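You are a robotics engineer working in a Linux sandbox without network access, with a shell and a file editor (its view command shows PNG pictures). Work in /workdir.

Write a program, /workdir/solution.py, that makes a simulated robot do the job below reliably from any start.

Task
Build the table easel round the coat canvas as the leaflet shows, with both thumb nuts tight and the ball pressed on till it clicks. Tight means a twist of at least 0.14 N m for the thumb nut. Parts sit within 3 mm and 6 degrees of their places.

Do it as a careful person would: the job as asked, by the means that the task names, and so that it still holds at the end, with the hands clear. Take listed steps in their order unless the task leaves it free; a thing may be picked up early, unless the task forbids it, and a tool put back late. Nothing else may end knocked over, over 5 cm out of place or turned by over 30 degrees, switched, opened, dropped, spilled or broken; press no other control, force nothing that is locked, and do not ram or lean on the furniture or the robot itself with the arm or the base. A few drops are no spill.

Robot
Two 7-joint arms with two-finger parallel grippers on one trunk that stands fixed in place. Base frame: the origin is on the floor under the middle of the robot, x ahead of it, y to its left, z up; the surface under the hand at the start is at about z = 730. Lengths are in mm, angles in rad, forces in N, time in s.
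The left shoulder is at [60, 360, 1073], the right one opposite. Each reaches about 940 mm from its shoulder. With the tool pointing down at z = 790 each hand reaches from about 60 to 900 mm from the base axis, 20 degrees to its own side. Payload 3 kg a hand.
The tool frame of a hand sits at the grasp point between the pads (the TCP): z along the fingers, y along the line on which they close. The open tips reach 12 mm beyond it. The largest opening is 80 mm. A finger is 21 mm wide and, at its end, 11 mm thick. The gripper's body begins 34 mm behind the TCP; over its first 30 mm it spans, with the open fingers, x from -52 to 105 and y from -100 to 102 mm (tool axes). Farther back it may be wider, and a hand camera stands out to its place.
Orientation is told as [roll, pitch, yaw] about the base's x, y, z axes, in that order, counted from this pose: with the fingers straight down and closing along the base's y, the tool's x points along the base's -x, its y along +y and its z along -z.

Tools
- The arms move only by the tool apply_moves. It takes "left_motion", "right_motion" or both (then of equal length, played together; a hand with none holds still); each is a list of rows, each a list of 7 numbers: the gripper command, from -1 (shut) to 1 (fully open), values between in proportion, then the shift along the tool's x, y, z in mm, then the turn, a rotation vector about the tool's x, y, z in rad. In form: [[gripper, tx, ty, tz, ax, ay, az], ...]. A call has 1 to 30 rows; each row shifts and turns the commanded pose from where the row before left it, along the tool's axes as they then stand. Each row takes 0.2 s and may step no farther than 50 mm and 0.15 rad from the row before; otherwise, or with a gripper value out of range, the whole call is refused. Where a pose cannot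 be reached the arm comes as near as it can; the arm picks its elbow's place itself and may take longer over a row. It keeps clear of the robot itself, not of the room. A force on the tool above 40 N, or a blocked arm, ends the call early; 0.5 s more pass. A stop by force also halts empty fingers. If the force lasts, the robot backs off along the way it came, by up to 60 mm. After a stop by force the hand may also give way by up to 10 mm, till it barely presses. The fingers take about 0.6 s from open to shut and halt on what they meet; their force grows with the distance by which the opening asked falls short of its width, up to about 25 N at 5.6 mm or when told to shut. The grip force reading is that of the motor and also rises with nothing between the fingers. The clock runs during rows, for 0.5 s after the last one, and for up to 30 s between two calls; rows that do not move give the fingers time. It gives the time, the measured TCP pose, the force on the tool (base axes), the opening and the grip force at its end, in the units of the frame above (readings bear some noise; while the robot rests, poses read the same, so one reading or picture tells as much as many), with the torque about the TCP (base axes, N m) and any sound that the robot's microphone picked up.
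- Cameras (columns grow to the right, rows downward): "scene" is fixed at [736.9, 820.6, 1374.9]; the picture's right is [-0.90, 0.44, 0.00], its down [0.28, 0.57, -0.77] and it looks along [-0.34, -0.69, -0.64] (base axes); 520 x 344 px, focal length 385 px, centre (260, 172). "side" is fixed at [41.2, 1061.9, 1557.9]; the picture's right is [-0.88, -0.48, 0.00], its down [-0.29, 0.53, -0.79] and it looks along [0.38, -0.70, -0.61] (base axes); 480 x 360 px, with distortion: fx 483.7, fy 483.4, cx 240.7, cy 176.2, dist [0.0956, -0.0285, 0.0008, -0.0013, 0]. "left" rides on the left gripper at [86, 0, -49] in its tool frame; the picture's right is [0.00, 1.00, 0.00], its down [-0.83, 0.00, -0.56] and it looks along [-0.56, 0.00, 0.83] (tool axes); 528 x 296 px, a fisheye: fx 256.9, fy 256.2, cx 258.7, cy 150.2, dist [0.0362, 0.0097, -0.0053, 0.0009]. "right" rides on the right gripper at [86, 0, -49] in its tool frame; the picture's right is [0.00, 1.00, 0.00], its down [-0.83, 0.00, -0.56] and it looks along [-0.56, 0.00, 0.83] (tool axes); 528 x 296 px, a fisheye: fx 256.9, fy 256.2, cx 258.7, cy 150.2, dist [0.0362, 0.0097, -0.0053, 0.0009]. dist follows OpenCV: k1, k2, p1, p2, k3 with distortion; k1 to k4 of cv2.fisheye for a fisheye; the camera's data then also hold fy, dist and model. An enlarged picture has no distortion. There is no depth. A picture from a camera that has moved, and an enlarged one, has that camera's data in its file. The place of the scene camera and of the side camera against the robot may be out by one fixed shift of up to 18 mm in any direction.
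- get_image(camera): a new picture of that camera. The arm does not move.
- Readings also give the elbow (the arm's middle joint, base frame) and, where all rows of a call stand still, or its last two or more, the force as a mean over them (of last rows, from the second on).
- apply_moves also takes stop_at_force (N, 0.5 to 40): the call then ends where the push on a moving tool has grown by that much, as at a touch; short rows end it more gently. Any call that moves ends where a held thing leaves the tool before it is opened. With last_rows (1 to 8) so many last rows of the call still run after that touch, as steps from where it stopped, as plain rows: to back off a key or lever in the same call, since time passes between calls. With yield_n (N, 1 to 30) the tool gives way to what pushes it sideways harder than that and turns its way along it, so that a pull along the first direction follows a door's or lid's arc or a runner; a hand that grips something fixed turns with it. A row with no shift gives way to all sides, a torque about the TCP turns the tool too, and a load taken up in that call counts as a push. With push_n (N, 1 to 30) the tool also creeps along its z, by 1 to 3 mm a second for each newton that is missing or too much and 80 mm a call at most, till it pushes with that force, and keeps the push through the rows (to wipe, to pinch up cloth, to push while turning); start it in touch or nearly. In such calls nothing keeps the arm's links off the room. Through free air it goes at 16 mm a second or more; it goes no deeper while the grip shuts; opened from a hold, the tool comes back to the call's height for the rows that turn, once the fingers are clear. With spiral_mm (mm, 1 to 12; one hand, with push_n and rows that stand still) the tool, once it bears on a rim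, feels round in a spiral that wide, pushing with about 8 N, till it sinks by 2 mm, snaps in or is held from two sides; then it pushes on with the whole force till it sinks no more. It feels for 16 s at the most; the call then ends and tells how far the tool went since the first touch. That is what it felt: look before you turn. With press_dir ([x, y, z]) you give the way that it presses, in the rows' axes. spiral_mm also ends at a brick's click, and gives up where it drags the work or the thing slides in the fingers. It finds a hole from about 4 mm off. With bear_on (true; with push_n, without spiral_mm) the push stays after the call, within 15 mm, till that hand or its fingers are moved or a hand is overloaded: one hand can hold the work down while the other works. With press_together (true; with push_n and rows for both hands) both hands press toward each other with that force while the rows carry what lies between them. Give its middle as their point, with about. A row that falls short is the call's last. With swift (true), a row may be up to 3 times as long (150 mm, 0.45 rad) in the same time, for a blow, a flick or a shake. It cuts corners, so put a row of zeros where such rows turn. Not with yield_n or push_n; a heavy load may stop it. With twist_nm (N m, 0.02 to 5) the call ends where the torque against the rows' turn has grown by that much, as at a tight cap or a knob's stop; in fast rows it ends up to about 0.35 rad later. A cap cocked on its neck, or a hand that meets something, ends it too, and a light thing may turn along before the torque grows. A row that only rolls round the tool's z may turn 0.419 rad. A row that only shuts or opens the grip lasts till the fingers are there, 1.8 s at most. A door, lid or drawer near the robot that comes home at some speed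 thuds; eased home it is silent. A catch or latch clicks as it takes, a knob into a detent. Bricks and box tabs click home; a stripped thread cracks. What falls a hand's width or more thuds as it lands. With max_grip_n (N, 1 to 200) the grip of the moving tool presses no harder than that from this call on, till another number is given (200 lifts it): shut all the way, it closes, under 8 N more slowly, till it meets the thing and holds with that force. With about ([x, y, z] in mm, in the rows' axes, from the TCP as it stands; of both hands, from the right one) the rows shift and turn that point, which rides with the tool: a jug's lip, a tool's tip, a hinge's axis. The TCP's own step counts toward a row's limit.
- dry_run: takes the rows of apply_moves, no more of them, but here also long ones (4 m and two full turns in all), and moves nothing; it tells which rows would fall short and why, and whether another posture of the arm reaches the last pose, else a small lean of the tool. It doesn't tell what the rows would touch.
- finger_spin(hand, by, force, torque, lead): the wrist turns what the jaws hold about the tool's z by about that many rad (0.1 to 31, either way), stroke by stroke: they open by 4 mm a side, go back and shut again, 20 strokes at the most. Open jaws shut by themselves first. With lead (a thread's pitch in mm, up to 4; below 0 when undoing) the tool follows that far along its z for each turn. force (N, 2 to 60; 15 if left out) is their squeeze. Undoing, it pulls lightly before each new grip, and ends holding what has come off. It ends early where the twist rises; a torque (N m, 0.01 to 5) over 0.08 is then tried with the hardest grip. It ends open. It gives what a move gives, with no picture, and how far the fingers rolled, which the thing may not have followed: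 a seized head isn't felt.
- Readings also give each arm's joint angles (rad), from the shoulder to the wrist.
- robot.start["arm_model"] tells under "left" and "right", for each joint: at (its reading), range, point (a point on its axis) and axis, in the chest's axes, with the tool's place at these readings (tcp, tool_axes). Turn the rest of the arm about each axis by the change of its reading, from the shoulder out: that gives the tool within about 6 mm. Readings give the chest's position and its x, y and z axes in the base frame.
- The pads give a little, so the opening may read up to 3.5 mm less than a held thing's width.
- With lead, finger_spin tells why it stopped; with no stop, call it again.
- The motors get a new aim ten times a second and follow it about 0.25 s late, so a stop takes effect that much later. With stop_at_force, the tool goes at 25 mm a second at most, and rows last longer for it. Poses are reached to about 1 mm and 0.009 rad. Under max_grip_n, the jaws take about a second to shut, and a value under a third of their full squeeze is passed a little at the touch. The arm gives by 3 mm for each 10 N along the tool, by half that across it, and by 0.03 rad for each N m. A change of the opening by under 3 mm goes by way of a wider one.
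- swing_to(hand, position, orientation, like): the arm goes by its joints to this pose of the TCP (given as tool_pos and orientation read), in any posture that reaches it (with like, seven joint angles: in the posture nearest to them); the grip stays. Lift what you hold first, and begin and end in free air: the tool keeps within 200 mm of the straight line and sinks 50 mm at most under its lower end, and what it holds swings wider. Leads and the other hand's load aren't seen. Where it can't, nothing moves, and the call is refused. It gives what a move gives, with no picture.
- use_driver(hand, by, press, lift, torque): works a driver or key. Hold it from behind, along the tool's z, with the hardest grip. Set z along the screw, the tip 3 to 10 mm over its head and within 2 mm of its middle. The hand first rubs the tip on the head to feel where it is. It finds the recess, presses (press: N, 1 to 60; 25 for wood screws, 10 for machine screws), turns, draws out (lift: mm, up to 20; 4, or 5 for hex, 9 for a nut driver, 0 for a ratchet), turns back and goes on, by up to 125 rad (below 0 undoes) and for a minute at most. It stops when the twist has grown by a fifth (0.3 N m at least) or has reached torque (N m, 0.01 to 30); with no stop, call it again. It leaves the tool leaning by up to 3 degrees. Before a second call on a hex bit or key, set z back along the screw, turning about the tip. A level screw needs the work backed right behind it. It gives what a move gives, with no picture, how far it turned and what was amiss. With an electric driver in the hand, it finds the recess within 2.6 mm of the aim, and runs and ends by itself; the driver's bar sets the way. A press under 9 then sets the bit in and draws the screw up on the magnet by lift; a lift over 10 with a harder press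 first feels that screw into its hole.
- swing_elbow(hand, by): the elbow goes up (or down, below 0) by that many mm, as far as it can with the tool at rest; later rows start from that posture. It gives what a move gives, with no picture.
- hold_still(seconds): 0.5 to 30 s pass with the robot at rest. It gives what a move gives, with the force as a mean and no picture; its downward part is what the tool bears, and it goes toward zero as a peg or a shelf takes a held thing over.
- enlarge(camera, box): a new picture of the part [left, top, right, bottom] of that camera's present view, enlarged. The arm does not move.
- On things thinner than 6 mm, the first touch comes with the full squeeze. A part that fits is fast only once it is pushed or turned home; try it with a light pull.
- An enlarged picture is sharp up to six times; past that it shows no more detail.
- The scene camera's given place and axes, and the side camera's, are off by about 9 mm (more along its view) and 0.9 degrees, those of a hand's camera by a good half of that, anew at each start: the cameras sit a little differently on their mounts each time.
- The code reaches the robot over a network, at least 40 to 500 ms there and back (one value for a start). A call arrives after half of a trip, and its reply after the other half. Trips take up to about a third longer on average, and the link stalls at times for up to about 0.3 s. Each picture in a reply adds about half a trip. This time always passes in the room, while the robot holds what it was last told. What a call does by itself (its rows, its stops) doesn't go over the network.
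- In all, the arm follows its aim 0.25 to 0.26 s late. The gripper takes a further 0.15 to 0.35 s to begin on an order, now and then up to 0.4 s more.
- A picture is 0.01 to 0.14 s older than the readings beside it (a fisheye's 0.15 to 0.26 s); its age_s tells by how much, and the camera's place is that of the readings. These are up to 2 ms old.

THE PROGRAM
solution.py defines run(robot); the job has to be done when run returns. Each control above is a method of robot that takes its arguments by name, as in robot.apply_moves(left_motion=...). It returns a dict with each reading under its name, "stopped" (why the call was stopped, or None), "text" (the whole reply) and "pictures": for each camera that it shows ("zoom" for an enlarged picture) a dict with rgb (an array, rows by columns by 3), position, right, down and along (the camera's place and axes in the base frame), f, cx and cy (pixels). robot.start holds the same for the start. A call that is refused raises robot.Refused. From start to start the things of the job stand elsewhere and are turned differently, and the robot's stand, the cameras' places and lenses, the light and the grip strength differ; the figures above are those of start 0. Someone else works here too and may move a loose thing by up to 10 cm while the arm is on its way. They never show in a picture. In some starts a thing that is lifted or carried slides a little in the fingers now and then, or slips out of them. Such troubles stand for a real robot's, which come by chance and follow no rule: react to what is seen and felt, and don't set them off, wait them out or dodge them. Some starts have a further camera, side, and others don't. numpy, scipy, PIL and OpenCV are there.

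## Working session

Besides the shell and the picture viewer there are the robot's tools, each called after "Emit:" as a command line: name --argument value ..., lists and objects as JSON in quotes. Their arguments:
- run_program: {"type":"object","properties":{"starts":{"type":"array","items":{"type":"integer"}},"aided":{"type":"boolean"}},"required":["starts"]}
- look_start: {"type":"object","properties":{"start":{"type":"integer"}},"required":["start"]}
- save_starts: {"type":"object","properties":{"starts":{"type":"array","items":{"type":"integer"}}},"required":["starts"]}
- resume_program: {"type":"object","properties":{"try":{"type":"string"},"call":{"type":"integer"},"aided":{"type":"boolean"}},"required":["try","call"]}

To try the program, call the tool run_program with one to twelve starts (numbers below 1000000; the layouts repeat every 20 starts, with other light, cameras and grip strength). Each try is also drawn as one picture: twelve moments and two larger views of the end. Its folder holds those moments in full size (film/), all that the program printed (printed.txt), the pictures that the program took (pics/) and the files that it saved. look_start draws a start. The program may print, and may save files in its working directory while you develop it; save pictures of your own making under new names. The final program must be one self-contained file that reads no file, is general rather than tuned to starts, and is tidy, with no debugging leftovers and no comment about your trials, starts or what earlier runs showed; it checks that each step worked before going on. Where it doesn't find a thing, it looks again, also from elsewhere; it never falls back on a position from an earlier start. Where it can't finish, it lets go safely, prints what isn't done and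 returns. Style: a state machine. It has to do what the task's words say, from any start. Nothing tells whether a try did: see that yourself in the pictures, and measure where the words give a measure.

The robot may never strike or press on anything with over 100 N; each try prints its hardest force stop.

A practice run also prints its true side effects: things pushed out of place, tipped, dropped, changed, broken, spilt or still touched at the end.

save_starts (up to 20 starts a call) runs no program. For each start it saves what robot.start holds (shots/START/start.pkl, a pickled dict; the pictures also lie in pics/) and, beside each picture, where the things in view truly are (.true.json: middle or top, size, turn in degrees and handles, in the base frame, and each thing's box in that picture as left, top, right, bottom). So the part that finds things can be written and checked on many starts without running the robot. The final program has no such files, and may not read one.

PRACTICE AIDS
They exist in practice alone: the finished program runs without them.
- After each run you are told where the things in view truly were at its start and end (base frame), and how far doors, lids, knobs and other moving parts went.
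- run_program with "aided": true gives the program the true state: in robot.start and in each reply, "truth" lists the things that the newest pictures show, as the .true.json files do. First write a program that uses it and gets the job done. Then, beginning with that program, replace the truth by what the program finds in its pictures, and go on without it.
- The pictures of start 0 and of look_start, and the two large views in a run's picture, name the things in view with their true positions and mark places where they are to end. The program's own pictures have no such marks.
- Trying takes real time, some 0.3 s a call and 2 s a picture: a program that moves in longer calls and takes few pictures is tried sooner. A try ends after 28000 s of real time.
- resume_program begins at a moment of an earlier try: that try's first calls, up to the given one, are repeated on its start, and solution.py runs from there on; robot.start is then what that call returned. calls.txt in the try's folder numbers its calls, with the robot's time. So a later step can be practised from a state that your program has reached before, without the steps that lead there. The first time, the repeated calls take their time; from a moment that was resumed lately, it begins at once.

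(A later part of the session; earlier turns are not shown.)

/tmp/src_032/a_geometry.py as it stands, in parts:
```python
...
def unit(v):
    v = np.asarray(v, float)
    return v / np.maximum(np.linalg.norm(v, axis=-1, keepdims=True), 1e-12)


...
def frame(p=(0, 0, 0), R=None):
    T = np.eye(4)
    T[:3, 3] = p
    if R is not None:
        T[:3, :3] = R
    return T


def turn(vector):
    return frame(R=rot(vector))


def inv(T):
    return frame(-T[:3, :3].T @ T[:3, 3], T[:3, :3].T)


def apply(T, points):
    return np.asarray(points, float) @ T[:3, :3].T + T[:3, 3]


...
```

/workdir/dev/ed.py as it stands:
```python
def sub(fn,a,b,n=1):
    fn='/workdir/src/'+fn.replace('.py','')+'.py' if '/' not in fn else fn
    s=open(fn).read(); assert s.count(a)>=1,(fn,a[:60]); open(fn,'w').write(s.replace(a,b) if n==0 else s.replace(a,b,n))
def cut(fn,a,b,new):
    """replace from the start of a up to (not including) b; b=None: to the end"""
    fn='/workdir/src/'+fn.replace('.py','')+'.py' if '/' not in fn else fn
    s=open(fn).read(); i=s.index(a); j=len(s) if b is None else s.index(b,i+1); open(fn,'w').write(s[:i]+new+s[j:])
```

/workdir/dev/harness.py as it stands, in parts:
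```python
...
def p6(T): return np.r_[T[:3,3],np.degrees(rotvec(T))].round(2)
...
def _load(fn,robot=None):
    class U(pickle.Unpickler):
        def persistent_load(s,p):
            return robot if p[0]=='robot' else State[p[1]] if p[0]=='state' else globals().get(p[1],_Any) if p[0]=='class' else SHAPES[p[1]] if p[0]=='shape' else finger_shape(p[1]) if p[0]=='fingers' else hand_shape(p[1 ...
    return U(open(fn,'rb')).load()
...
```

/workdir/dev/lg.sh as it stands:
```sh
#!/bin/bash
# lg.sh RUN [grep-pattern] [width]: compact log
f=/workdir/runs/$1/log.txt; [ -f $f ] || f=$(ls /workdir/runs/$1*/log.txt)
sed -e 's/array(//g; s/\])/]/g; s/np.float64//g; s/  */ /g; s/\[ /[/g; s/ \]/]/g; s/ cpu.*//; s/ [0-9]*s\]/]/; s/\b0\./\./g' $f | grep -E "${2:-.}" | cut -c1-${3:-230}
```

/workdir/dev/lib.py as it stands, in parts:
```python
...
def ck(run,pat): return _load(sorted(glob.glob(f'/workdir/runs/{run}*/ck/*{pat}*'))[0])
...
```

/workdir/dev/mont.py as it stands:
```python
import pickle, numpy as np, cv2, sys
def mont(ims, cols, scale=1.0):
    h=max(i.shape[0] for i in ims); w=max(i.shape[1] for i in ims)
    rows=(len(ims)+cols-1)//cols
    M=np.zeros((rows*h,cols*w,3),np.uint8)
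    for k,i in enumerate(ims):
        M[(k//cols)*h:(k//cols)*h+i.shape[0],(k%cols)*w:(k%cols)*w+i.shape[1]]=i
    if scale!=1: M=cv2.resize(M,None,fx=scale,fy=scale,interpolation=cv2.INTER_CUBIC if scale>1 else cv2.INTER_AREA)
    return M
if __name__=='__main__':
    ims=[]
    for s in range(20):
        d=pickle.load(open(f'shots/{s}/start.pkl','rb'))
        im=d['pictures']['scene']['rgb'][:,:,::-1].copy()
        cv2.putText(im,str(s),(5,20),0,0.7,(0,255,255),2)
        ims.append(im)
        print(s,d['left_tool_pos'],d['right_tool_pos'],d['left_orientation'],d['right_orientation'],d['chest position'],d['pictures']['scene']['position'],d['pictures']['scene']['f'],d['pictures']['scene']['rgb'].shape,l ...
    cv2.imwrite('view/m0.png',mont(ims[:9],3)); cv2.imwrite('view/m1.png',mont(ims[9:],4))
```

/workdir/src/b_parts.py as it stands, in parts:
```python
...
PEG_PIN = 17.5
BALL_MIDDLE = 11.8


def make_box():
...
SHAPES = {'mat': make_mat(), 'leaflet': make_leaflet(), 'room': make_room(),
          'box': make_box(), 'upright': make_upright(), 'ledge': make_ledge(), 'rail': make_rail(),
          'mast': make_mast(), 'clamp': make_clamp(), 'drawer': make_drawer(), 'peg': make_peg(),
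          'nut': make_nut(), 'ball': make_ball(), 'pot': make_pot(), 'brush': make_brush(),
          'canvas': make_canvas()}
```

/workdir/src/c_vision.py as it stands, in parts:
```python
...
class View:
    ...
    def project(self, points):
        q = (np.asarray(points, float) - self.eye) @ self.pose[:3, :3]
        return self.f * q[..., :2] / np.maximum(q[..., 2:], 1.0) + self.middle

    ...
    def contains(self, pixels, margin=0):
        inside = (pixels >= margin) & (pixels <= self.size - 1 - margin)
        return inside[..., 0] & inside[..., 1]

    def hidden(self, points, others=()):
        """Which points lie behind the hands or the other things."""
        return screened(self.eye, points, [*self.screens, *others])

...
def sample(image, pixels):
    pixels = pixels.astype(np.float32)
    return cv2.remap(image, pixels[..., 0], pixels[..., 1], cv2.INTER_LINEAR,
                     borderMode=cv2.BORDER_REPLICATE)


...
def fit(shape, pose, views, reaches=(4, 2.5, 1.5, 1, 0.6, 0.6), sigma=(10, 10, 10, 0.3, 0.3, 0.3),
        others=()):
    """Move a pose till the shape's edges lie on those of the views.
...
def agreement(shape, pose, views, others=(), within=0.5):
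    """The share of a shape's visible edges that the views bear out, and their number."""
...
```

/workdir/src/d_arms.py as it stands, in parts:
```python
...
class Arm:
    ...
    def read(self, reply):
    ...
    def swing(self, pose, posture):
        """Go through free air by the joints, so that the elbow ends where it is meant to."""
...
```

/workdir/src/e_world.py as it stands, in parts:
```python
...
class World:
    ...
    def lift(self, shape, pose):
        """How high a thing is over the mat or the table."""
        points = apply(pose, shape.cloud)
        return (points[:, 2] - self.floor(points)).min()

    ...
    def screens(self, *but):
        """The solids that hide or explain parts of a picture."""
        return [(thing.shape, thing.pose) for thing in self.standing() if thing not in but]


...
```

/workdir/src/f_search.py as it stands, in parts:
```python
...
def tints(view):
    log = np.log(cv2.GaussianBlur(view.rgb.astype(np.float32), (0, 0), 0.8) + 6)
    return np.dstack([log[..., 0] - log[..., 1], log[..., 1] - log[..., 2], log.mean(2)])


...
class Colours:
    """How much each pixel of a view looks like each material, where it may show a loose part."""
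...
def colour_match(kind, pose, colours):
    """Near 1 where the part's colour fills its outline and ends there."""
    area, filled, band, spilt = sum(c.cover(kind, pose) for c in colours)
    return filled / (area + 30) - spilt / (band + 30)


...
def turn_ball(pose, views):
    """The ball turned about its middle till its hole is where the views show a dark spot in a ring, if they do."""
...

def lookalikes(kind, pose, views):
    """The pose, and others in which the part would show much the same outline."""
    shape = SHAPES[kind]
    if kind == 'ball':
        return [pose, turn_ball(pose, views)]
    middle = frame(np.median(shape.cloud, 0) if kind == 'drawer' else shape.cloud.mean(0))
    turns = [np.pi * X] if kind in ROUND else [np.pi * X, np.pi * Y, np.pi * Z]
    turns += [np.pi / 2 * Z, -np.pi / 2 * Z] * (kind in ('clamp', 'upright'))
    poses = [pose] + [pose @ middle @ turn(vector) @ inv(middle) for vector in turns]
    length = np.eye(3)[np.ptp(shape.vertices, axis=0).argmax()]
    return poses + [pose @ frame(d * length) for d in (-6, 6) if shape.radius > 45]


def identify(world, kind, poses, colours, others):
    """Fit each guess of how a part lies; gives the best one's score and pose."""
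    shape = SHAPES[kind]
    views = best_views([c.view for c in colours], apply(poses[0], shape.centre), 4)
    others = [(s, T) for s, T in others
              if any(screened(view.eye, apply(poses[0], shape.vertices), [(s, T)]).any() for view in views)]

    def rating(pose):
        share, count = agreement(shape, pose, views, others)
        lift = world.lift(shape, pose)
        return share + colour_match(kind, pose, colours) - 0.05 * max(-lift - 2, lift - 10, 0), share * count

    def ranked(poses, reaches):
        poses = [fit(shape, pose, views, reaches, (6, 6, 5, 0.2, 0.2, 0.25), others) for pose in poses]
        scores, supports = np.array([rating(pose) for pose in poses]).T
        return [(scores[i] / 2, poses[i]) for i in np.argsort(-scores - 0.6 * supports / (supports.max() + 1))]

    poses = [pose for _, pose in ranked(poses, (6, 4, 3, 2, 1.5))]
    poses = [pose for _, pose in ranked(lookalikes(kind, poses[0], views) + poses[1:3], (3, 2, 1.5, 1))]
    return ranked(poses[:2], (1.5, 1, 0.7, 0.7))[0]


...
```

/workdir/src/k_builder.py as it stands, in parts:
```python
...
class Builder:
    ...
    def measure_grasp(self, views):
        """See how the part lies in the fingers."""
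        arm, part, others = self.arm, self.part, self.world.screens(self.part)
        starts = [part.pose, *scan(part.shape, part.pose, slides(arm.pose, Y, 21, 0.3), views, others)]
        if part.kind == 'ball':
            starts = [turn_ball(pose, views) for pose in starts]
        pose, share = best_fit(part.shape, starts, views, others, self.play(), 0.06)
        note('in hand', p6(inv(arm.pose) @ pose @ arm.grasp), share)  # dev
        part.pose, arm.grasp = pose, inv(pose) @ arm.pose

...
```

```bash
cd /workdir; cat dev/harness.py | head -80; cat > /tmp/t1.py <<'E'
exec(open('/workdir/dev/lib.py').read())
b=ck('040_start104','drawer_PICK'); w=b.world; part=b.part; views=b.views
others=w.screens(part); sh=part.shape
cols=[Colours(w,v,others) for v in views]
for P in lookalikes('drawer',part.pose,views):
    Q=fit(sh,P,views,(3,2,1.5,1),(6,6,5,.2,.2,.25),others)
    print(p6(P),p6(Q),agreement(sh,Q,views,others),colour_match('drawer',Q,cols),w.lift(sh,Q))
print(np.median(sh.cloud,0),sh.cloud.mean(0))
E
OPENBLAS_NUM_THREADS=1 python3 /tmp/t1.py
```

```text
import resource,pickle,json,os,sys,time,types,traceback,glob
np.set_printoptions(precision=2,suppress=True,linewidth=200)
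_D=types.SimpleNamespace(n=0,clock=0.0,log=None,stop=None,t0=time.time(),last=None)
def p6(T): return np.r_[T[:3,3],np.degrees(rotvec(T))].round(2)
def note(*a):
    _D.troubles=getattr(_D,'troubles',0)+(a[0]=='TROUBLE')
    a=[tuple(round(float(y),2) for y in x) if isinstance(x,tuple) and all(isinstance(y,(int,float,np.number)) for y in x) else round(float(x),2) if isinstance(x,(float,np.floating)) else x for x in a]
    with open('log.txt','a') as f: print(f'[{_D.n} {_D.clock:.0f}s]',*a,file=f)
def snap(tag,views,things,others=()):
    ims=[]
    for view in views:
        im=view.rgb[:,:,::-1].copy()
        for sh,T in things:
            for q in visible_edges(sh,T,view,[o for o in others if o[1] is not T])[1]: cv2.circle(im,tuple(int(round(v*16)) for v in q),14,(0,0,255),-1,cv2.LINE_AA,4)
        ims.append(cv2.resize(im[::-1,::-1],(528,528)))
    if ims:
        os.makedirs('snap',exist_ok=True); cv2.imwrite(f'snap/{_D.n:04d}_{tag}.jpg',np.hstack(ims),[1,92])
        for v in views: v._cache={}
        _dump((views,[(next(k for k,s in SHAPES.items() if s is sh),T) for sh,T in things if any(s is sh for s in SHAPES.values())]),f'snap/{_D.n:04d}_{tag}.pkl')
class _Spy:
    def __init__(s,robot): s._r=robot; s.Refused=robot.Refused; s.start=robot.start
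    def __getattr__(s,name):
        f=getattr(s._r,name)
        def call(**k):
            _D.n+=1
            if time.time()-_D.t0>_D.real+200: print('capped'); raise _Stop()
            try: r=f(**k)
            except s.Refused as e: note('REFUSED',name,e); raise
            _D.clock=r.get('clock',_D.clock); _D.last=r
            with open('replies.txt','a') as o:
                print(_D.n,name,{a:(f'{len(b)} rows' if a.endswith('motion') else b) for a,b in k.items()},' | '.join(l for l in r.get('text','').split('\n') if not any(w in l for w in('elbow','chest'))),file=o)
            return r
        return call
class _P(pickle.Pickler):
    def persistent_id(s,o):
        if isinstance(o,_Spy): return ('robot',)
        if isinstance(o,State): return ('state',o.name)
        if isinstance(o,type) and globals().get(o.__name__) is o and o.__module__==State.__module__: return ('class',o.__name__)
        if isinstance(o,Shape):
            for k,v in SHAPES.items():
                if v is o: return ('shape',k)
            if len(o.solids)==8: return ('fingers',int(round(2*(np.abs(o.solids[0][:,1]).max()-12))))
            if len(o.solids)==len(hand_boxes(10)[0]): return ('hand',int(round(2*np.abs(o.solids[0][:,1]).min())))
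        return None
class _Any:
    def __new__(c,*a): return object.__new__(c)
def _dump(o,fn):
    with open(fn,'wb') as f: _P(f).dump(o)
def _load(fn,robot=None):
    class U(pickle.Unpickler):
        def persistent_load(s,p):
            return robot if p[0]=='robot' else State[p[1]] if p[0]=='state' else globals().get(p[1],_Any) if p[0]=='class' else SHAPES[p[1]] if p[0]=='shape' else finger_shape(p[1]) if p[0]=='fingers' else hand_shape(p[1])
    return U(open(fn,'rb')).load()
class _Stop(Exception): pass
def checkpoint(b):
    os.makedirs('ck',exist_ok=True); name=b.step.name.replace(' ','_') if b.step else '-'
    for v in b.views or (): v._cache={}
    st=b.rig.start; b.rig.start=None; _dump(b,f'ck/{_D.n:04d}_{name}_{b.state.name}.pkl'); b.rig.start=st
    note('==',name,b.state.name,f'cpu {time.process_time():.0f} real {time.time()-_D.t0:.0f} mem {resource.getrusage(0).ru_maxrss//1000}')
    if _D.troubles>=_D.most or _D.clock>_D.cap or time.time()-_D.t0>_D.real: print('capped'); raise _Stop()
    if _D.stop and re.search(_D.stop,f'{name} {b.state.name}') and _D.n>_D.n0: raise _Stop()
import re,ctypes
def _one_thread():
        for n in ('scipy_openblas_set_num_threads64_','scipy_openblas_set_num_threads'):
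            try: getattr(ctypes.CDLL(l),n)(1)
            except Exception: pass
_one_thread()
def run(robot):
    cv2.setNumThreads(1)
    cfg=json.load(open('/workdir/dev/cfg.json')); _D.stop=cfg.get('stop'); _D.most=int(cfg.get('most',99)); _D.cap=float(cfg.get('cap',2600)); _D.real=float(cfg.get('real',4000)); spy=_Spy(robot); _D.n0=0
    try:
        if robot.start.get('clock',1)>0.5:
            start=re.search(r'start(\d+)',os.getcwd()).group(1); fn=cfg['resume'][start]
            b=_load(fn,spy); _D.n=_D.n0=int(os.path.basename(fn).split('_')[0]); note('resumed',fn)
            for k in [k for k,v in vars(b).items() if hasattr(Builder,k) or isinstance(v,_Any)]: delattr(b,k)
            for k,v in vars(Builder(types.SimpleNamespace(start=pickle.load(open(f'/workdir/shots/{int(start)%20}/start.pkl','rb'))))).items():
                if k not in vars(b): setattr(b,k,v)
            if cfg.get('state'): b.state=State[cfg['state']]
        else: b=Builder(spy)
[440.73   9.75 737.82   0.02   0.01   8.26] [440.72   9.81 737.87   0.27   0.14   8.27] (np.float64(0.7470788191120145), 592) 0.859872551142795 -0.7012461047302168
[ 440.73    9.74  743.82 -179.52  -12.96    0.02] [ 442.32    8.76  743.29 -179.4   -13.42    2.05] (np.float64(0.3207957206331262), 391) 0.29431411069412794 -19.66836847434206
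[ 549.4    25.52  743.81   12.96 -179.52   -0.02] [ 548.5    23.25  743.12   12.47 -177.56    1.36] (np.float64(0.37320438233534114), 355) 0.2619601521885019 -17.41531596950165
[ 549.4    25.52  737.81   -0.02    0.02 -171.74] [ 550.74   25.68  738.39    0.93    0.48 -171.84] (np.float64(0.6403374478708165), 557) 0.7274006453769062 -0.891231763321457
[434.79   8.88 737.82   0.02   0.01   8.26] [434.7    8.91 738.05   0.24   0.18   8.27] (np.float64(0.6413453545690058), 590) 0.7525165210653562 -0.6105052875577712
[446.66  10.61 737.82   0.02   0.01   8.26] [446.36  10.67 737.97   0.33   0.17   8.24] (np.float64(0.696476928257002), 592) 0.7371487393464641 -0.6922213983027632
[54.91  0.    3.  ] [56.53 -0.03  7.68]
```

```bash
cd /workdir; cat > /tmp/t2.py <<'E'
exec(open('/workdir/dev/lib.py').read())
sh=SHAPES['drawer']; M=frame((59.25,0,11)); FL=M@turn(np.pi*Z)@inv(M)
def brass(pose,views,others=()):
    out=[]
    for v in views:
        c=apply(pose,(-10.2,0,11)); d=unit(v.eye-c); A=swing(Z,d)
        pts=c+np.array([(x,y,6.5) for x in(-2.5,0,2.5) for y in (-2.5,0,2.5)])@A.T
        px=v.project(pts); ok=v.contains(px,3)&~v.hidden(pts+1.5*d,[(sh,pose),*others])
        t=tints(v); val=sample(t[...,1],px[None])[0]; r=sample(t[...,0],px[None])[0]
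        wood=v.project(apply(pose,[(x,y,22) for x in range(10,110,10) for y in (-26,26)]))
        ww=np.median(sample(t[...,1],wood[None])); wr=np.median(sample(t[...,0],wood[None]))
        out.append(f'{val[ok].mean()-ww:5.2f}/{r[ok].mean()-wr:5.2f}({ok.sum()})' if ok.any() else '      -       ')
    return ' '.join(out)
for f in sorted(glob.glob('/workdir/runs/0[34]*/snap/*.pkl')):
    if not ('pick' in f or 'ALIGN' in f): continue
    run=f.split('/')[3]
    if run[:3] not in('038','040'): continue
    views,th=_load(f)
    if th[0][0]!='drawer': continue
    P=th[0][1]; print(run[4:],os.path.basename(f)[5:9],'|',brass(P,views),'||',brass(P@FL,views))
E
OPENBLAS_NUM_THREADS=1 python3 /tmp/t2.py
```

```text
start66 pick |  0.54/ 0.06(9)  0.76/ 0.14(9)  0.51/ 0.03(9) ||       -        -0.26/-0.17(9) -0.13/-0.07(1)
start66 ALIG |  0.62/ 0.07(9)  0.75/ 0.03(9)  0.82/ 0.16(9)  0.73/ 0.09(9) ||       -        -0.12/-0.14(9)       -              -       
start68 pick |  0.46/ 0.06(3)  0.79/ 0.11(7)  0.45/-0.05(9) || -0.21/-0.45(9) -0.19/-0.45(9)       -       
start68 ALIG |  0.60/ 0.07(9)  0.74/ 0.14(9)  0.76/ 0.13(9)  0.73/ 0.16(9) ||       -        -0.04/ 0.01(9)       -              -       
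start71 pick |  0.59/ 0.09(9)  0.84/ 0.16(9)  0.44/ 0.03(9) || -0.11/-0.26(3) -0.20/-0.39(6)       -       
start71 ALIG |  0.65/ 0.06(9)  0.72/ 0.06(9)  0.81/ 0.15(9)  0.71/ 0.08(9) ||       -        -0.09/-0.12(9)       -              -       
start73 pick |  0.63/-0.02(9)  0.59/ 0.07(8)  0.57/ 0.02(9) ||       -        -0.19/-0.41(9) -0.16/-0.11(3)
start73 ALIG |  0.45/-0.00(9)  0.73/ 0.07(9)  0.54/ 0.05(9)  0.59/ 0.11(9) ||       -              -        -0.01/ 0.00(9)       -       
start76 pick |  0.37/ 0.02(3)  0.70/ 0.08(9)  0.64/ 0.00(9) || -0.21/-0.12(9) -0.20/-0.13(7) -0.11/-0.10(1)
start76 ALIG |  0.60/ 0.05(9)  0.65/ 0.00(9)  0.78/ 0.09(9)  0.85/ 0.17(9) ||       -        -0.07/-0.14(9)       -              -       
start77 pick |  0.82/ 0.13(9)  0.74/-0.07(9)  0.58/ 0.10(9) || -0.17/-0.28(5)       -        -0.21/-0.42(9)
start77 ALIG |       -         0.87/ 0.16(9)  0.63/ 0.03(9)  0.67/ 0.12(9) || -0.17/-0.28(9)       -         0.02/ 0.04(9)       -       
start78 pick |       -         0.72/ 0.14(9)  0.71/ 0.11(9) || -0.24/-0.14(9) -0.26/-0.16(9) -0.24/-0.16(9)
start78 ALIG |       -         0.84/ 0.03(9)  0.83/ 0.11(2)       -        || -0.12/-0.20(9) -0.09/-0.17(9) -0.09/ 0.10(9) -0.09/ 0.08(9)
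start83 pick |  0.99/ 0.09(9)  0.62/ 0.12(3)  0.43/-0.10(9) || -0.17/-0.32(6) -0.22/-0.41(9)       -       
start83 ALIG |  0.57/ 0.05(9)  0.63/ 0.12(9)  0.79/ 0.15(9)  0.69/ 0.08(9) ||       -        -0.01/-0.08(9)       -              -       
start100 pick |  0.72/ 0.10(3)  0.83/ 0.14(9)  0.55/ 0.07(9) || -0.25/-0.48(9) -0.15/-0.37(7) -0.14/-0.27(1)
start100 ALIG |  0.63/ 0.08(9)  0.78/ 0.09(9)  0.83/ 0.16(9) ||       -        -0.08/-0.08(9)       -       
start101 pick |  0.63/ 0.01(9)  0.70/ 0.04(6)  0.49/ 0.03(9) ||       -        -0.24/-0.45(9)       -       
start101 ALIG |  0.51/ 0.05(9)  0.75/ 0.05(9)  0.60/ 0.07(9)  0.59/ 0.11(9) ||       -        -0.04/-0.04(9)       -              -       
start102 pick |  0.57/-0.07(9)  0.54/-0.07(9)  0.53/-0.04(9) ||       -        -0.19/-0.35(9)       -       
start102 ALIG |  0.55/ 0.04(9)  0.54/-0.04(9)  0.72/ 0.08(9)  0.63/ 0.11(9) ||       -        -0.03/-0.03(9)       -              -       
start103 pick |  0.90/ 0.17(8)  0.61/ 0.14(3)  0.48/-0.10(9) || -0.17/-0.32(6) -0.21/-0.41(9)       -       
start103 ALIG |  0.56/ 0.04(9)  0.68/ 0.08(9)  0.86/ 0.15(9)  0.70/ 0.06(9) ||       -        -0.04/-0.10(9)       -              -       
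start104 pick | -0.12/-0.05(9) -0.06/ 0.02(9) -0.13/-0.10(9) ||       -         0.81/ 0.05(9)  0.01/-0.05(3)
start104 ALIG | -0.21/-0.46(9)  0.09/ 0.03(9) -0.10/-0.03(9) -0.09/-0.34(9) ||       -              -         0.98/ 0.15(9)       -       
start106 pick |  0.59/ 0.07(9)  0.86/ 0.17(9)  0.56/ 0.07(9) ||       -        -0.25/-0.18(9)       -       
start106 pick |  0.59/ 0.01(9)  0.70/ 0.11(9)  0.51/ 0.06(9) || -0.02/ 0.03(2)  0.06/ 0.03(6)       -       
start106 ALIG |  0.63/ 0.06(9)  0.60/ 0.08(9)  0.89/ 0.18(9)  0.71/ 0.15(9) ||       -        -0.06/-0.14(9)       -              -       
start107 pick |  0.46/ 0.07(3)  0.98/ 0.21(6)  0.48/-0.02(9) || -0.25/-0.46(9) -0.20/-0.46(9)       -       
start107 ALIG |  0.58/ 0.05(9)  0.65/ 0.07(9)  0.82/ 0.15(9)  0.71/ 0.13(9) ||       -        -0.03/-0.04(9)       -              -       
start108 pick |  0.58/ 0.06(3)  0.79/ 0.13(7)  0.48/-0.01(9) || -0.24/-0.46(9) -0.20/-0.45(9)       -       
start108 ALIG |  0.60/ 0.07(9)  0.59/ 0.13(9)  0.73/ 0.17(9)  0.77/ 0.15(9) ||       -         0.04/ 0.12(9)       -              -       
start109 pick |  0.54/-0.04(9)  0.42/ 0.03(5)  0.58/-0.09(9) ||       -        -0.02/ 0.01(9)       -       
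start109 ALIG |  0.80/ 0.14(9)  0.70/ 0.17(8)  0.87/ 0.17(9)       -        ||       -        -0.06/-0.08(9)       -         0.01/ 0.03(9)
start110 pick |  0.54/ 0.07(9)  0.79/ 0.16(9)  0.53/ 0.06(9) ||       -        -0.24/-0.45(9)       -       
start110 ALIG |  0.60/ 0.06(9)  0.77/ 0.24(9)  0.73/ 0.10(9)  0.79/ 0.20(9) ||       -        -0.06/ 0.01(9)       -              -       
```

```bash
cd /workdir; cat > /tmp/e1.py <<'E'
exec(open('/workdir/dev/ed.py').read())
sub('b_parts',"BALL_MIDDLE = 11.8\n","BALL_MIDDLE = 11.8\nTRAY_MIDDLE, KNOB = (59.25, 0, 11), (-10.2, 0, 11)     # of the drawer\n")
sub('f_search','''def lookalikes(kind, pose, views):''','''def turn_drawer(pose, views):
    """The drawer turned end for end, if the views show the brass of its knob at the other end."""
    shape, middle = SHAPES['drawer'], frame(TRAY_MIDDLE)
    ends, brass = [pose, pose @ middle @ turn(np.pi * Z) @ inv(middle)], np.zeros(2)
    cap = np.array(list(itertools.product((-2.5, 0, 2.5), (-2.5, 0, 2.5), [8])))
    for view in views:
        yellow = tints(view)[..., 1]
        wood = np.median(sample(yellow, view.project(apply(pose @ middle, np.outer(np.arange(-50, 51, 10), X)))[None]))
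        for i, end in enumerate(ends):
            points = apply(frame(apply(end, KNOB), swing(Z, view.eye - apply(end, KNOB))), cap)
            seen = view.contains(view.project(points), 3) & ~view.hidden(points, [(shape, end)])
            brass[i] += np.clip(sample(yellow, view.project(points)[None])[0] - wood - 0.2, -0.2, 0.5) @ seen
    note('knob', brass)  # dev
    return ends[brass.argmax()]


def right_way_round(kind, pose, views):
    """The pose after a look at the ball's hole or the drawer's knob, of which the outline tells little."""
    return {'ball': turn_ball, 'drawer': turn_drawer}[kind](pose, views) if kind in ('ball', 'drawer') else pose


def lookalikes(kind, pose, views):''')
sub('f_search',"middle = frame(np.median(shape.cloud, 0) if kind == 'drawer' else shape.cloud.mean(0))","middle = frame(TRAY_MIDDLE if kind == 'drawer' else shape.cloud.mean(0))")
sub('f_search',"""    return ranked(poses[:2], (1.5, 1, 0.7, 0.7))[0]""","""    return ranked([turn_drawer(pose, views) if kind == 'drawer' else pose for pose in poses[:2]], (1.5, 1, 0.7, 0.7))[0]""")
sub('k_builder',"""        if part.kind == 'ball':
            starts = [turn_ball(pose, views) for pose in starts]
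""","""        starts = [right_way_round(part.kind, pose, views) for pose in starts]
""")
E
python3 /tmp/e1.py; grep -n "def swing" -A12 src/a_geometry.py
cat > /tmp/t2.py <<'E'
exec(open('/workdir/dev/lib.py').read())
res=[]
def note(*a): res.append(a[1].round(1))
for f in sorted(glob.glob('/workdir/runs/0[34]*/snap/*.pkl')):
    if not ('pick' in f or 'ALIGN' in f): continue
    run=f.split('/')[3]
    if run[:3] not in('037','038','040'): continue
    views,th=_load(f)
    if th[0][0]!='drawer': continue
    turn_drawer(th[0][1],views[:2] if 'pick' in f else views); print(run[9:],os.path.basename(f)[5:6],res[-1],end=' ; ')
E
OPENBLAS_NUM_THREADS=1 python3 /tmp/t2.py
```

```text
69:def swing(a, b):
70-    """The smallest rotation that takes direction a to direction b."""
71-    a, b = unit(a), unit(b)
72-    axis = np.cross(a, b)
73-    if np.linalg.norm(axis) < 1e-9:
74-        axis = np.cross(a, X if abs(a[0]) < 0.9 else Y)
75-    return rot(unit(axis) * np.arccos(np.clip(a @ b, -1, 1)))
76-
77-
78-def level(T):
79-    """The nearest pose whose z points straight up."""
80-    return frame(T[:3, 3], swing(T[:3, 2], Z) @ T[:3, :3])
81-
60 p [ 5.5 -3.3] ; 60 A [12.8 -1.7] ; 61 p [ 7.  -1.8] ; 61 A [10.  -1.8] ; 62 p [ 6.4 -1.8] ; 62 A [13.1 -1.7] ; 64 p [ 6.8 -2.1] ; 64 A [14.7 -0.6] ; 65 p [ 3.5 -3.6] ; 65 A [ 2.2 -6. ] ; 69 p [ 7.  -3.6] ; 69 A [16.1 -1.7] ; 70 p [ 7.1 -1.8] ; 70 A [13.4 -1.8] ; 72 p [ 3.7 -2.2] ; 72 A [10.7 -2.8] ; 74 p [ 0.7 -3.6] ; 74 A [14.4 -1.8] ; 75 p [ 4.  -2.4] ; 75 A [13.  -1.8] ; 66 p [ 7.2 -1.8] ; 66 A [14.7 -1.8] ; 68 p [ 3.2 -3.6] ; 68 A [12.5 -1.8] ; 71 p [ 7.4 -1.8] ; 71 A [14.7 -1.8] ; 73 p [ 6.  -1.8] ; 73 A [ 9.7 -1.8] ; 76 p [ 3.6 -3.2] ; 76 A [14.2 -1.8] ; 77 p [ 8. -1.] ; 77 A [ 9.6 -3.6] ; 78 p [ 3.8 -3.6] ; 78 A [ 4.7 -7.2] ;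 83 p [ 5.4 -3. ] ; 83 A [14.  -1.8] ; 100 p [ 5.7 -3.2] ; 100 A [10.3 -1.8] ; 101 p [ 6.1 -1.8] ; 101 A [ 9.5 -1.8] ; 102 p [ 5.9 -1.8] ; 102 A [11.2 -1.8] ; 103 p [ 5.1 -3. ] ; 103 A [14.2 -1.8] ; 104 p [-3.6  4.2] ; 104 A [-7.2  3.8] ; 106 p [ 8.  -1.8] ; 106 p [ 7.7 -1. ] ; 106 A [12.8 -1.8] ; 107 p [ 3.7 -3.6] ; 107 A [13.3 -1.8] ; 108 p [ 3.6 -3.6] ; 108 A [12.7 -1.8] ; 109 p [ 4.  -1.5] ; 109 A [10.4 -3.2] ; 110 p [ 7.  -1.8] ; 110 A [12.3 -1.8] ; 
```

```bash
cd /workdir; dev/lg.sh 040_start105 '.' 200 | grep -vE "box \[|easel \[|joint|shares" | sed -n '40,140p'; ls runs/040_start105/snap | tail -20
```

```text
[168] in hand [1.08 -.01 -.08 -.05 -.26 .64] .74
[169] == left_upright INSERT
[171] entered 0 ((16.28216444875784), [.27, .41, .]) -.21
[172] fed ((5.472615413135372), [.28, .08, .]) aside [.19 .29 .] F [1.16 -.8 1.07] M [-.07 -.06 .02]
[173] bound ((-.4150788021295284), [.16, .19, .]) aside [.19 .29 .] F [1.29 -.6 .18] M [-.07 -.06 .01]
[173] clicked False
[173] == left_upright CONFIRM
[177] locate [.06 -.21 3.79 .72 .44 -.66] .86 385
[177] confirm [.06 -.21 3.79 .72 .44 -.66] slid [-4.9 -.05 -.52 .72 .66 -.06]
[178] released [-.6 -.2 -.5] 23.9
[179] == left_upright VERIFY
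[183] locate [-.03 .02 .74 .17 1.74 -.5] .9 517
[183] == left_upright NEXT_STEP
[183] == right_peg FIND
[194] lay flat peg 2.03 -1.1 (.9, .93)
[194] hindrance 30.0 canvas
[194] == right_peg FIND
[202] part [669.57 -94.13 737.27 .04 .12 .17] plan stopover right .81 1.69 grip [. -25. 139. 127.28 -127.28 .] z [-. . -1.] 32
[202] == right_peg PICK
[206] last look [-.26 .14 -.62 .02 -.06 -.01] .9 114
[209] closed 15.6 16 [-.53 -.67 1.13 -.05 -.06 -.14] [.5 -.8 -.6]
[210] == right_peg CARRY
[210] route stopover .94 z [. . -1.] x [. -1. .] 32 0
[210] == right_peg PUT_DOWN
[214] put [-.77 -.55 -9.05 . . -.07]
[215] released [-.3 -.3 -.2] 32.4
[216] == right_peg FIND
[223] lay flat peg 1.04 -.65 (.93, .94)
[223] part [650.8 -109.63 744.12 -39.08 -83.17 -34.91] plan direct right 3.02 4.12 grip [-8.94 . 39. . 100. .] z [.12 -.13 -.98] 19.7
[223] == right_peg PICK
[227] last look [-.19 -.04 -.01 .04 .06 -.] .92 78
[230] closed 11.5 12.7 [-1.05 .87 -.57 -.16 -.03 .25] [.3 .3 .1]
[231] TROUBLE the peg slipped out of the fingers
[231] == right_peg RECOVER
[238] == right_peg FIND
[246] lay flat peg 1.2 -.04 (.93, .93)
[246] hindrance 30.0 brush
[246] == right_peg FIND
[252] lay flat brush .01 7.48 (.94, .94)
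[252] part [591.97 -44.31 750.59 -. 1.77 -.04] plan stopover right 1.78 4.12 grip [. -7. -10.64 -7.85 -7.85 -89.75] z [. .17 -.98] 26
[252] == right_peg PICK
[256] last look [.15 -.06 .28 -.07 . .03] .93 132
[259] closed 8.3 10 [-.7 1.13 .44 .23 .02 -.02] [.5 .4 .5]
[260] == right_peg CARRY
[260] route stopover 2.42 z [-.12 .12 -.98] x [.7 -.7 -.17] 26 0
[260] == right_peg PUT_DOWN
[265] put [-.34 .16 1.19 .1 .2 -.1]
[266] released [.9 .2 -.2] 25.5
[267] == right_peg FIND
[275] lay flat peg 1.0 -.6 (.92, .93)
[275] part [648.27 -103.43 744.07 -33.2 -86.25 -39.37] plan direct left 3.64 4.54 grip [-11.87 . 39. . 110. .] z [.24 -.25 -.94] 28.7
[275] == right_peg PICK
[283] last look [-.13 .04 -.09 .06 .04 .] .86 77
[285] TROUBLE the fingers met something on their way
[285] == right_peg RECOVER
[286] == right_peg FIND
[297] lay flat peg .55 -.25 (.94, .94)
[297] part [647.67 -104. 744.19 -35.94 -84.95 -37.84] plan direct right 3.89 4.74 grip [12.64 . 39. -. -120. -.] z [.34 -.37 -.87] 28.7
[297] == right_peg PICK
[303] last look [-.1 .27 -.05 .19 -.03 -.] .91 60
[304] TROUBLE the fingers met something on their way
[304] == right_peg RECOVER
[332] hole .03 [-.97 .22 -.07]
[364] == right_peg FIND
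[370] lay flat peg .57 -.24 (.94, .94)
[370] hindrance 4.81 None
[370] part [647.96 -104. 744.18 -32.34 -86.86 -41.39] plan direct left 3.97 4.81 grip [12.64 . 39. -. -120. -.] z [.34 -.37 -.87] 28.7
[370] == right_peg PICK
[377] last look [-.05 .22 -.03 .37 .03 -.] .69 60
[378] TROUBLE the fingers met something on their way
[378] == right_peg RECOVER
[379] == right_peg FIND
[389] lay flat peg .51 -.35 (.94, .94)
[389] hindrance 5.5 None
[389] part [647.94 -104. 744.12 -34.59 -85.68 -39.19] plan direct right 4.79 5.5 grip [-11.87 . 39. . 110. .] z [.23 -.25 -.94] 28.7
[389] == right_peg PICK
[395] last look [-.11 .21 .02 .27 .01 -.] .89 76
[397] TROUBLE the fingers met something on their way
[397] == right_peg RECOVER
[398] == right_peg FIND
[405] lay flat peg .91 -.45 (.92, .93)
[405] hindrance 5.74 None
[405] part [648.23 -103.46 744.17 -37.81 -83.7 -34.55] plan direct left 4.84 5.74 grip [-11.87 . 39. . 110. .] z [.24 -.25 -.94] 28.7
[405] == right_peg PICK
[413] last look [-.03 .17 -.07 .32 .01 .] .86 78
[414] TROUBLE the fingers met something on their way
[414] == right_peg RECOVER
[443] hole .04 [-.18 .98 .03]
[481] == right_peg FIND
[487] lay flat peg .54 -.14 (.94, .94)
[487] hindrance 5.86 None
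[487] part [647.79 -103.97 744.29 -37.52 -83.97 -35.61] plan direct right 5.0 5.86 grip [12.64 . 39. -. -120. -.] z [.34 -.36 -.87] 28.7
[487] == right_peg PICK
[492] last look [-.06 .22 -.03 .07 -. -.] .91 62
[493] TROUBLE the fingers met something on their way
[493] == right_peg RECOVER
[494] == right_peg FIND
[502] lay flat peg .76 -.08 (.94, .94)
[502] hindrance 6.03 None
[502] part [647.82 -103.79 744.36 -35.82 -84.86 -36.8] plan direct left 5.19 6.03 grip [12.64 . 39. -. -120. -.] z [.34 -.36 -.87] 28.7
[502] == right_peg PICK
0303_pick.jpg
0303_pick.pkl
0377_pick.jpg
0377_pick.pkl
0395_pick.jpg
0395_pick.pkl
0413_pick.jpg
0413_pick.pkl
0492_pick.jpg
0492_pick.pkl
0509_pick.jpg
0509_pick.pkl
0527_pick.jpg
0527_pick.pkl
0608_pick.jpg
0608_pick.pkl
0626_pick.jpg
0626_pick.pkl
0642_pick.jpg
0642_pick.pkl
```

View /workdir/runs/040_start105/snap/0303_pick.jpg

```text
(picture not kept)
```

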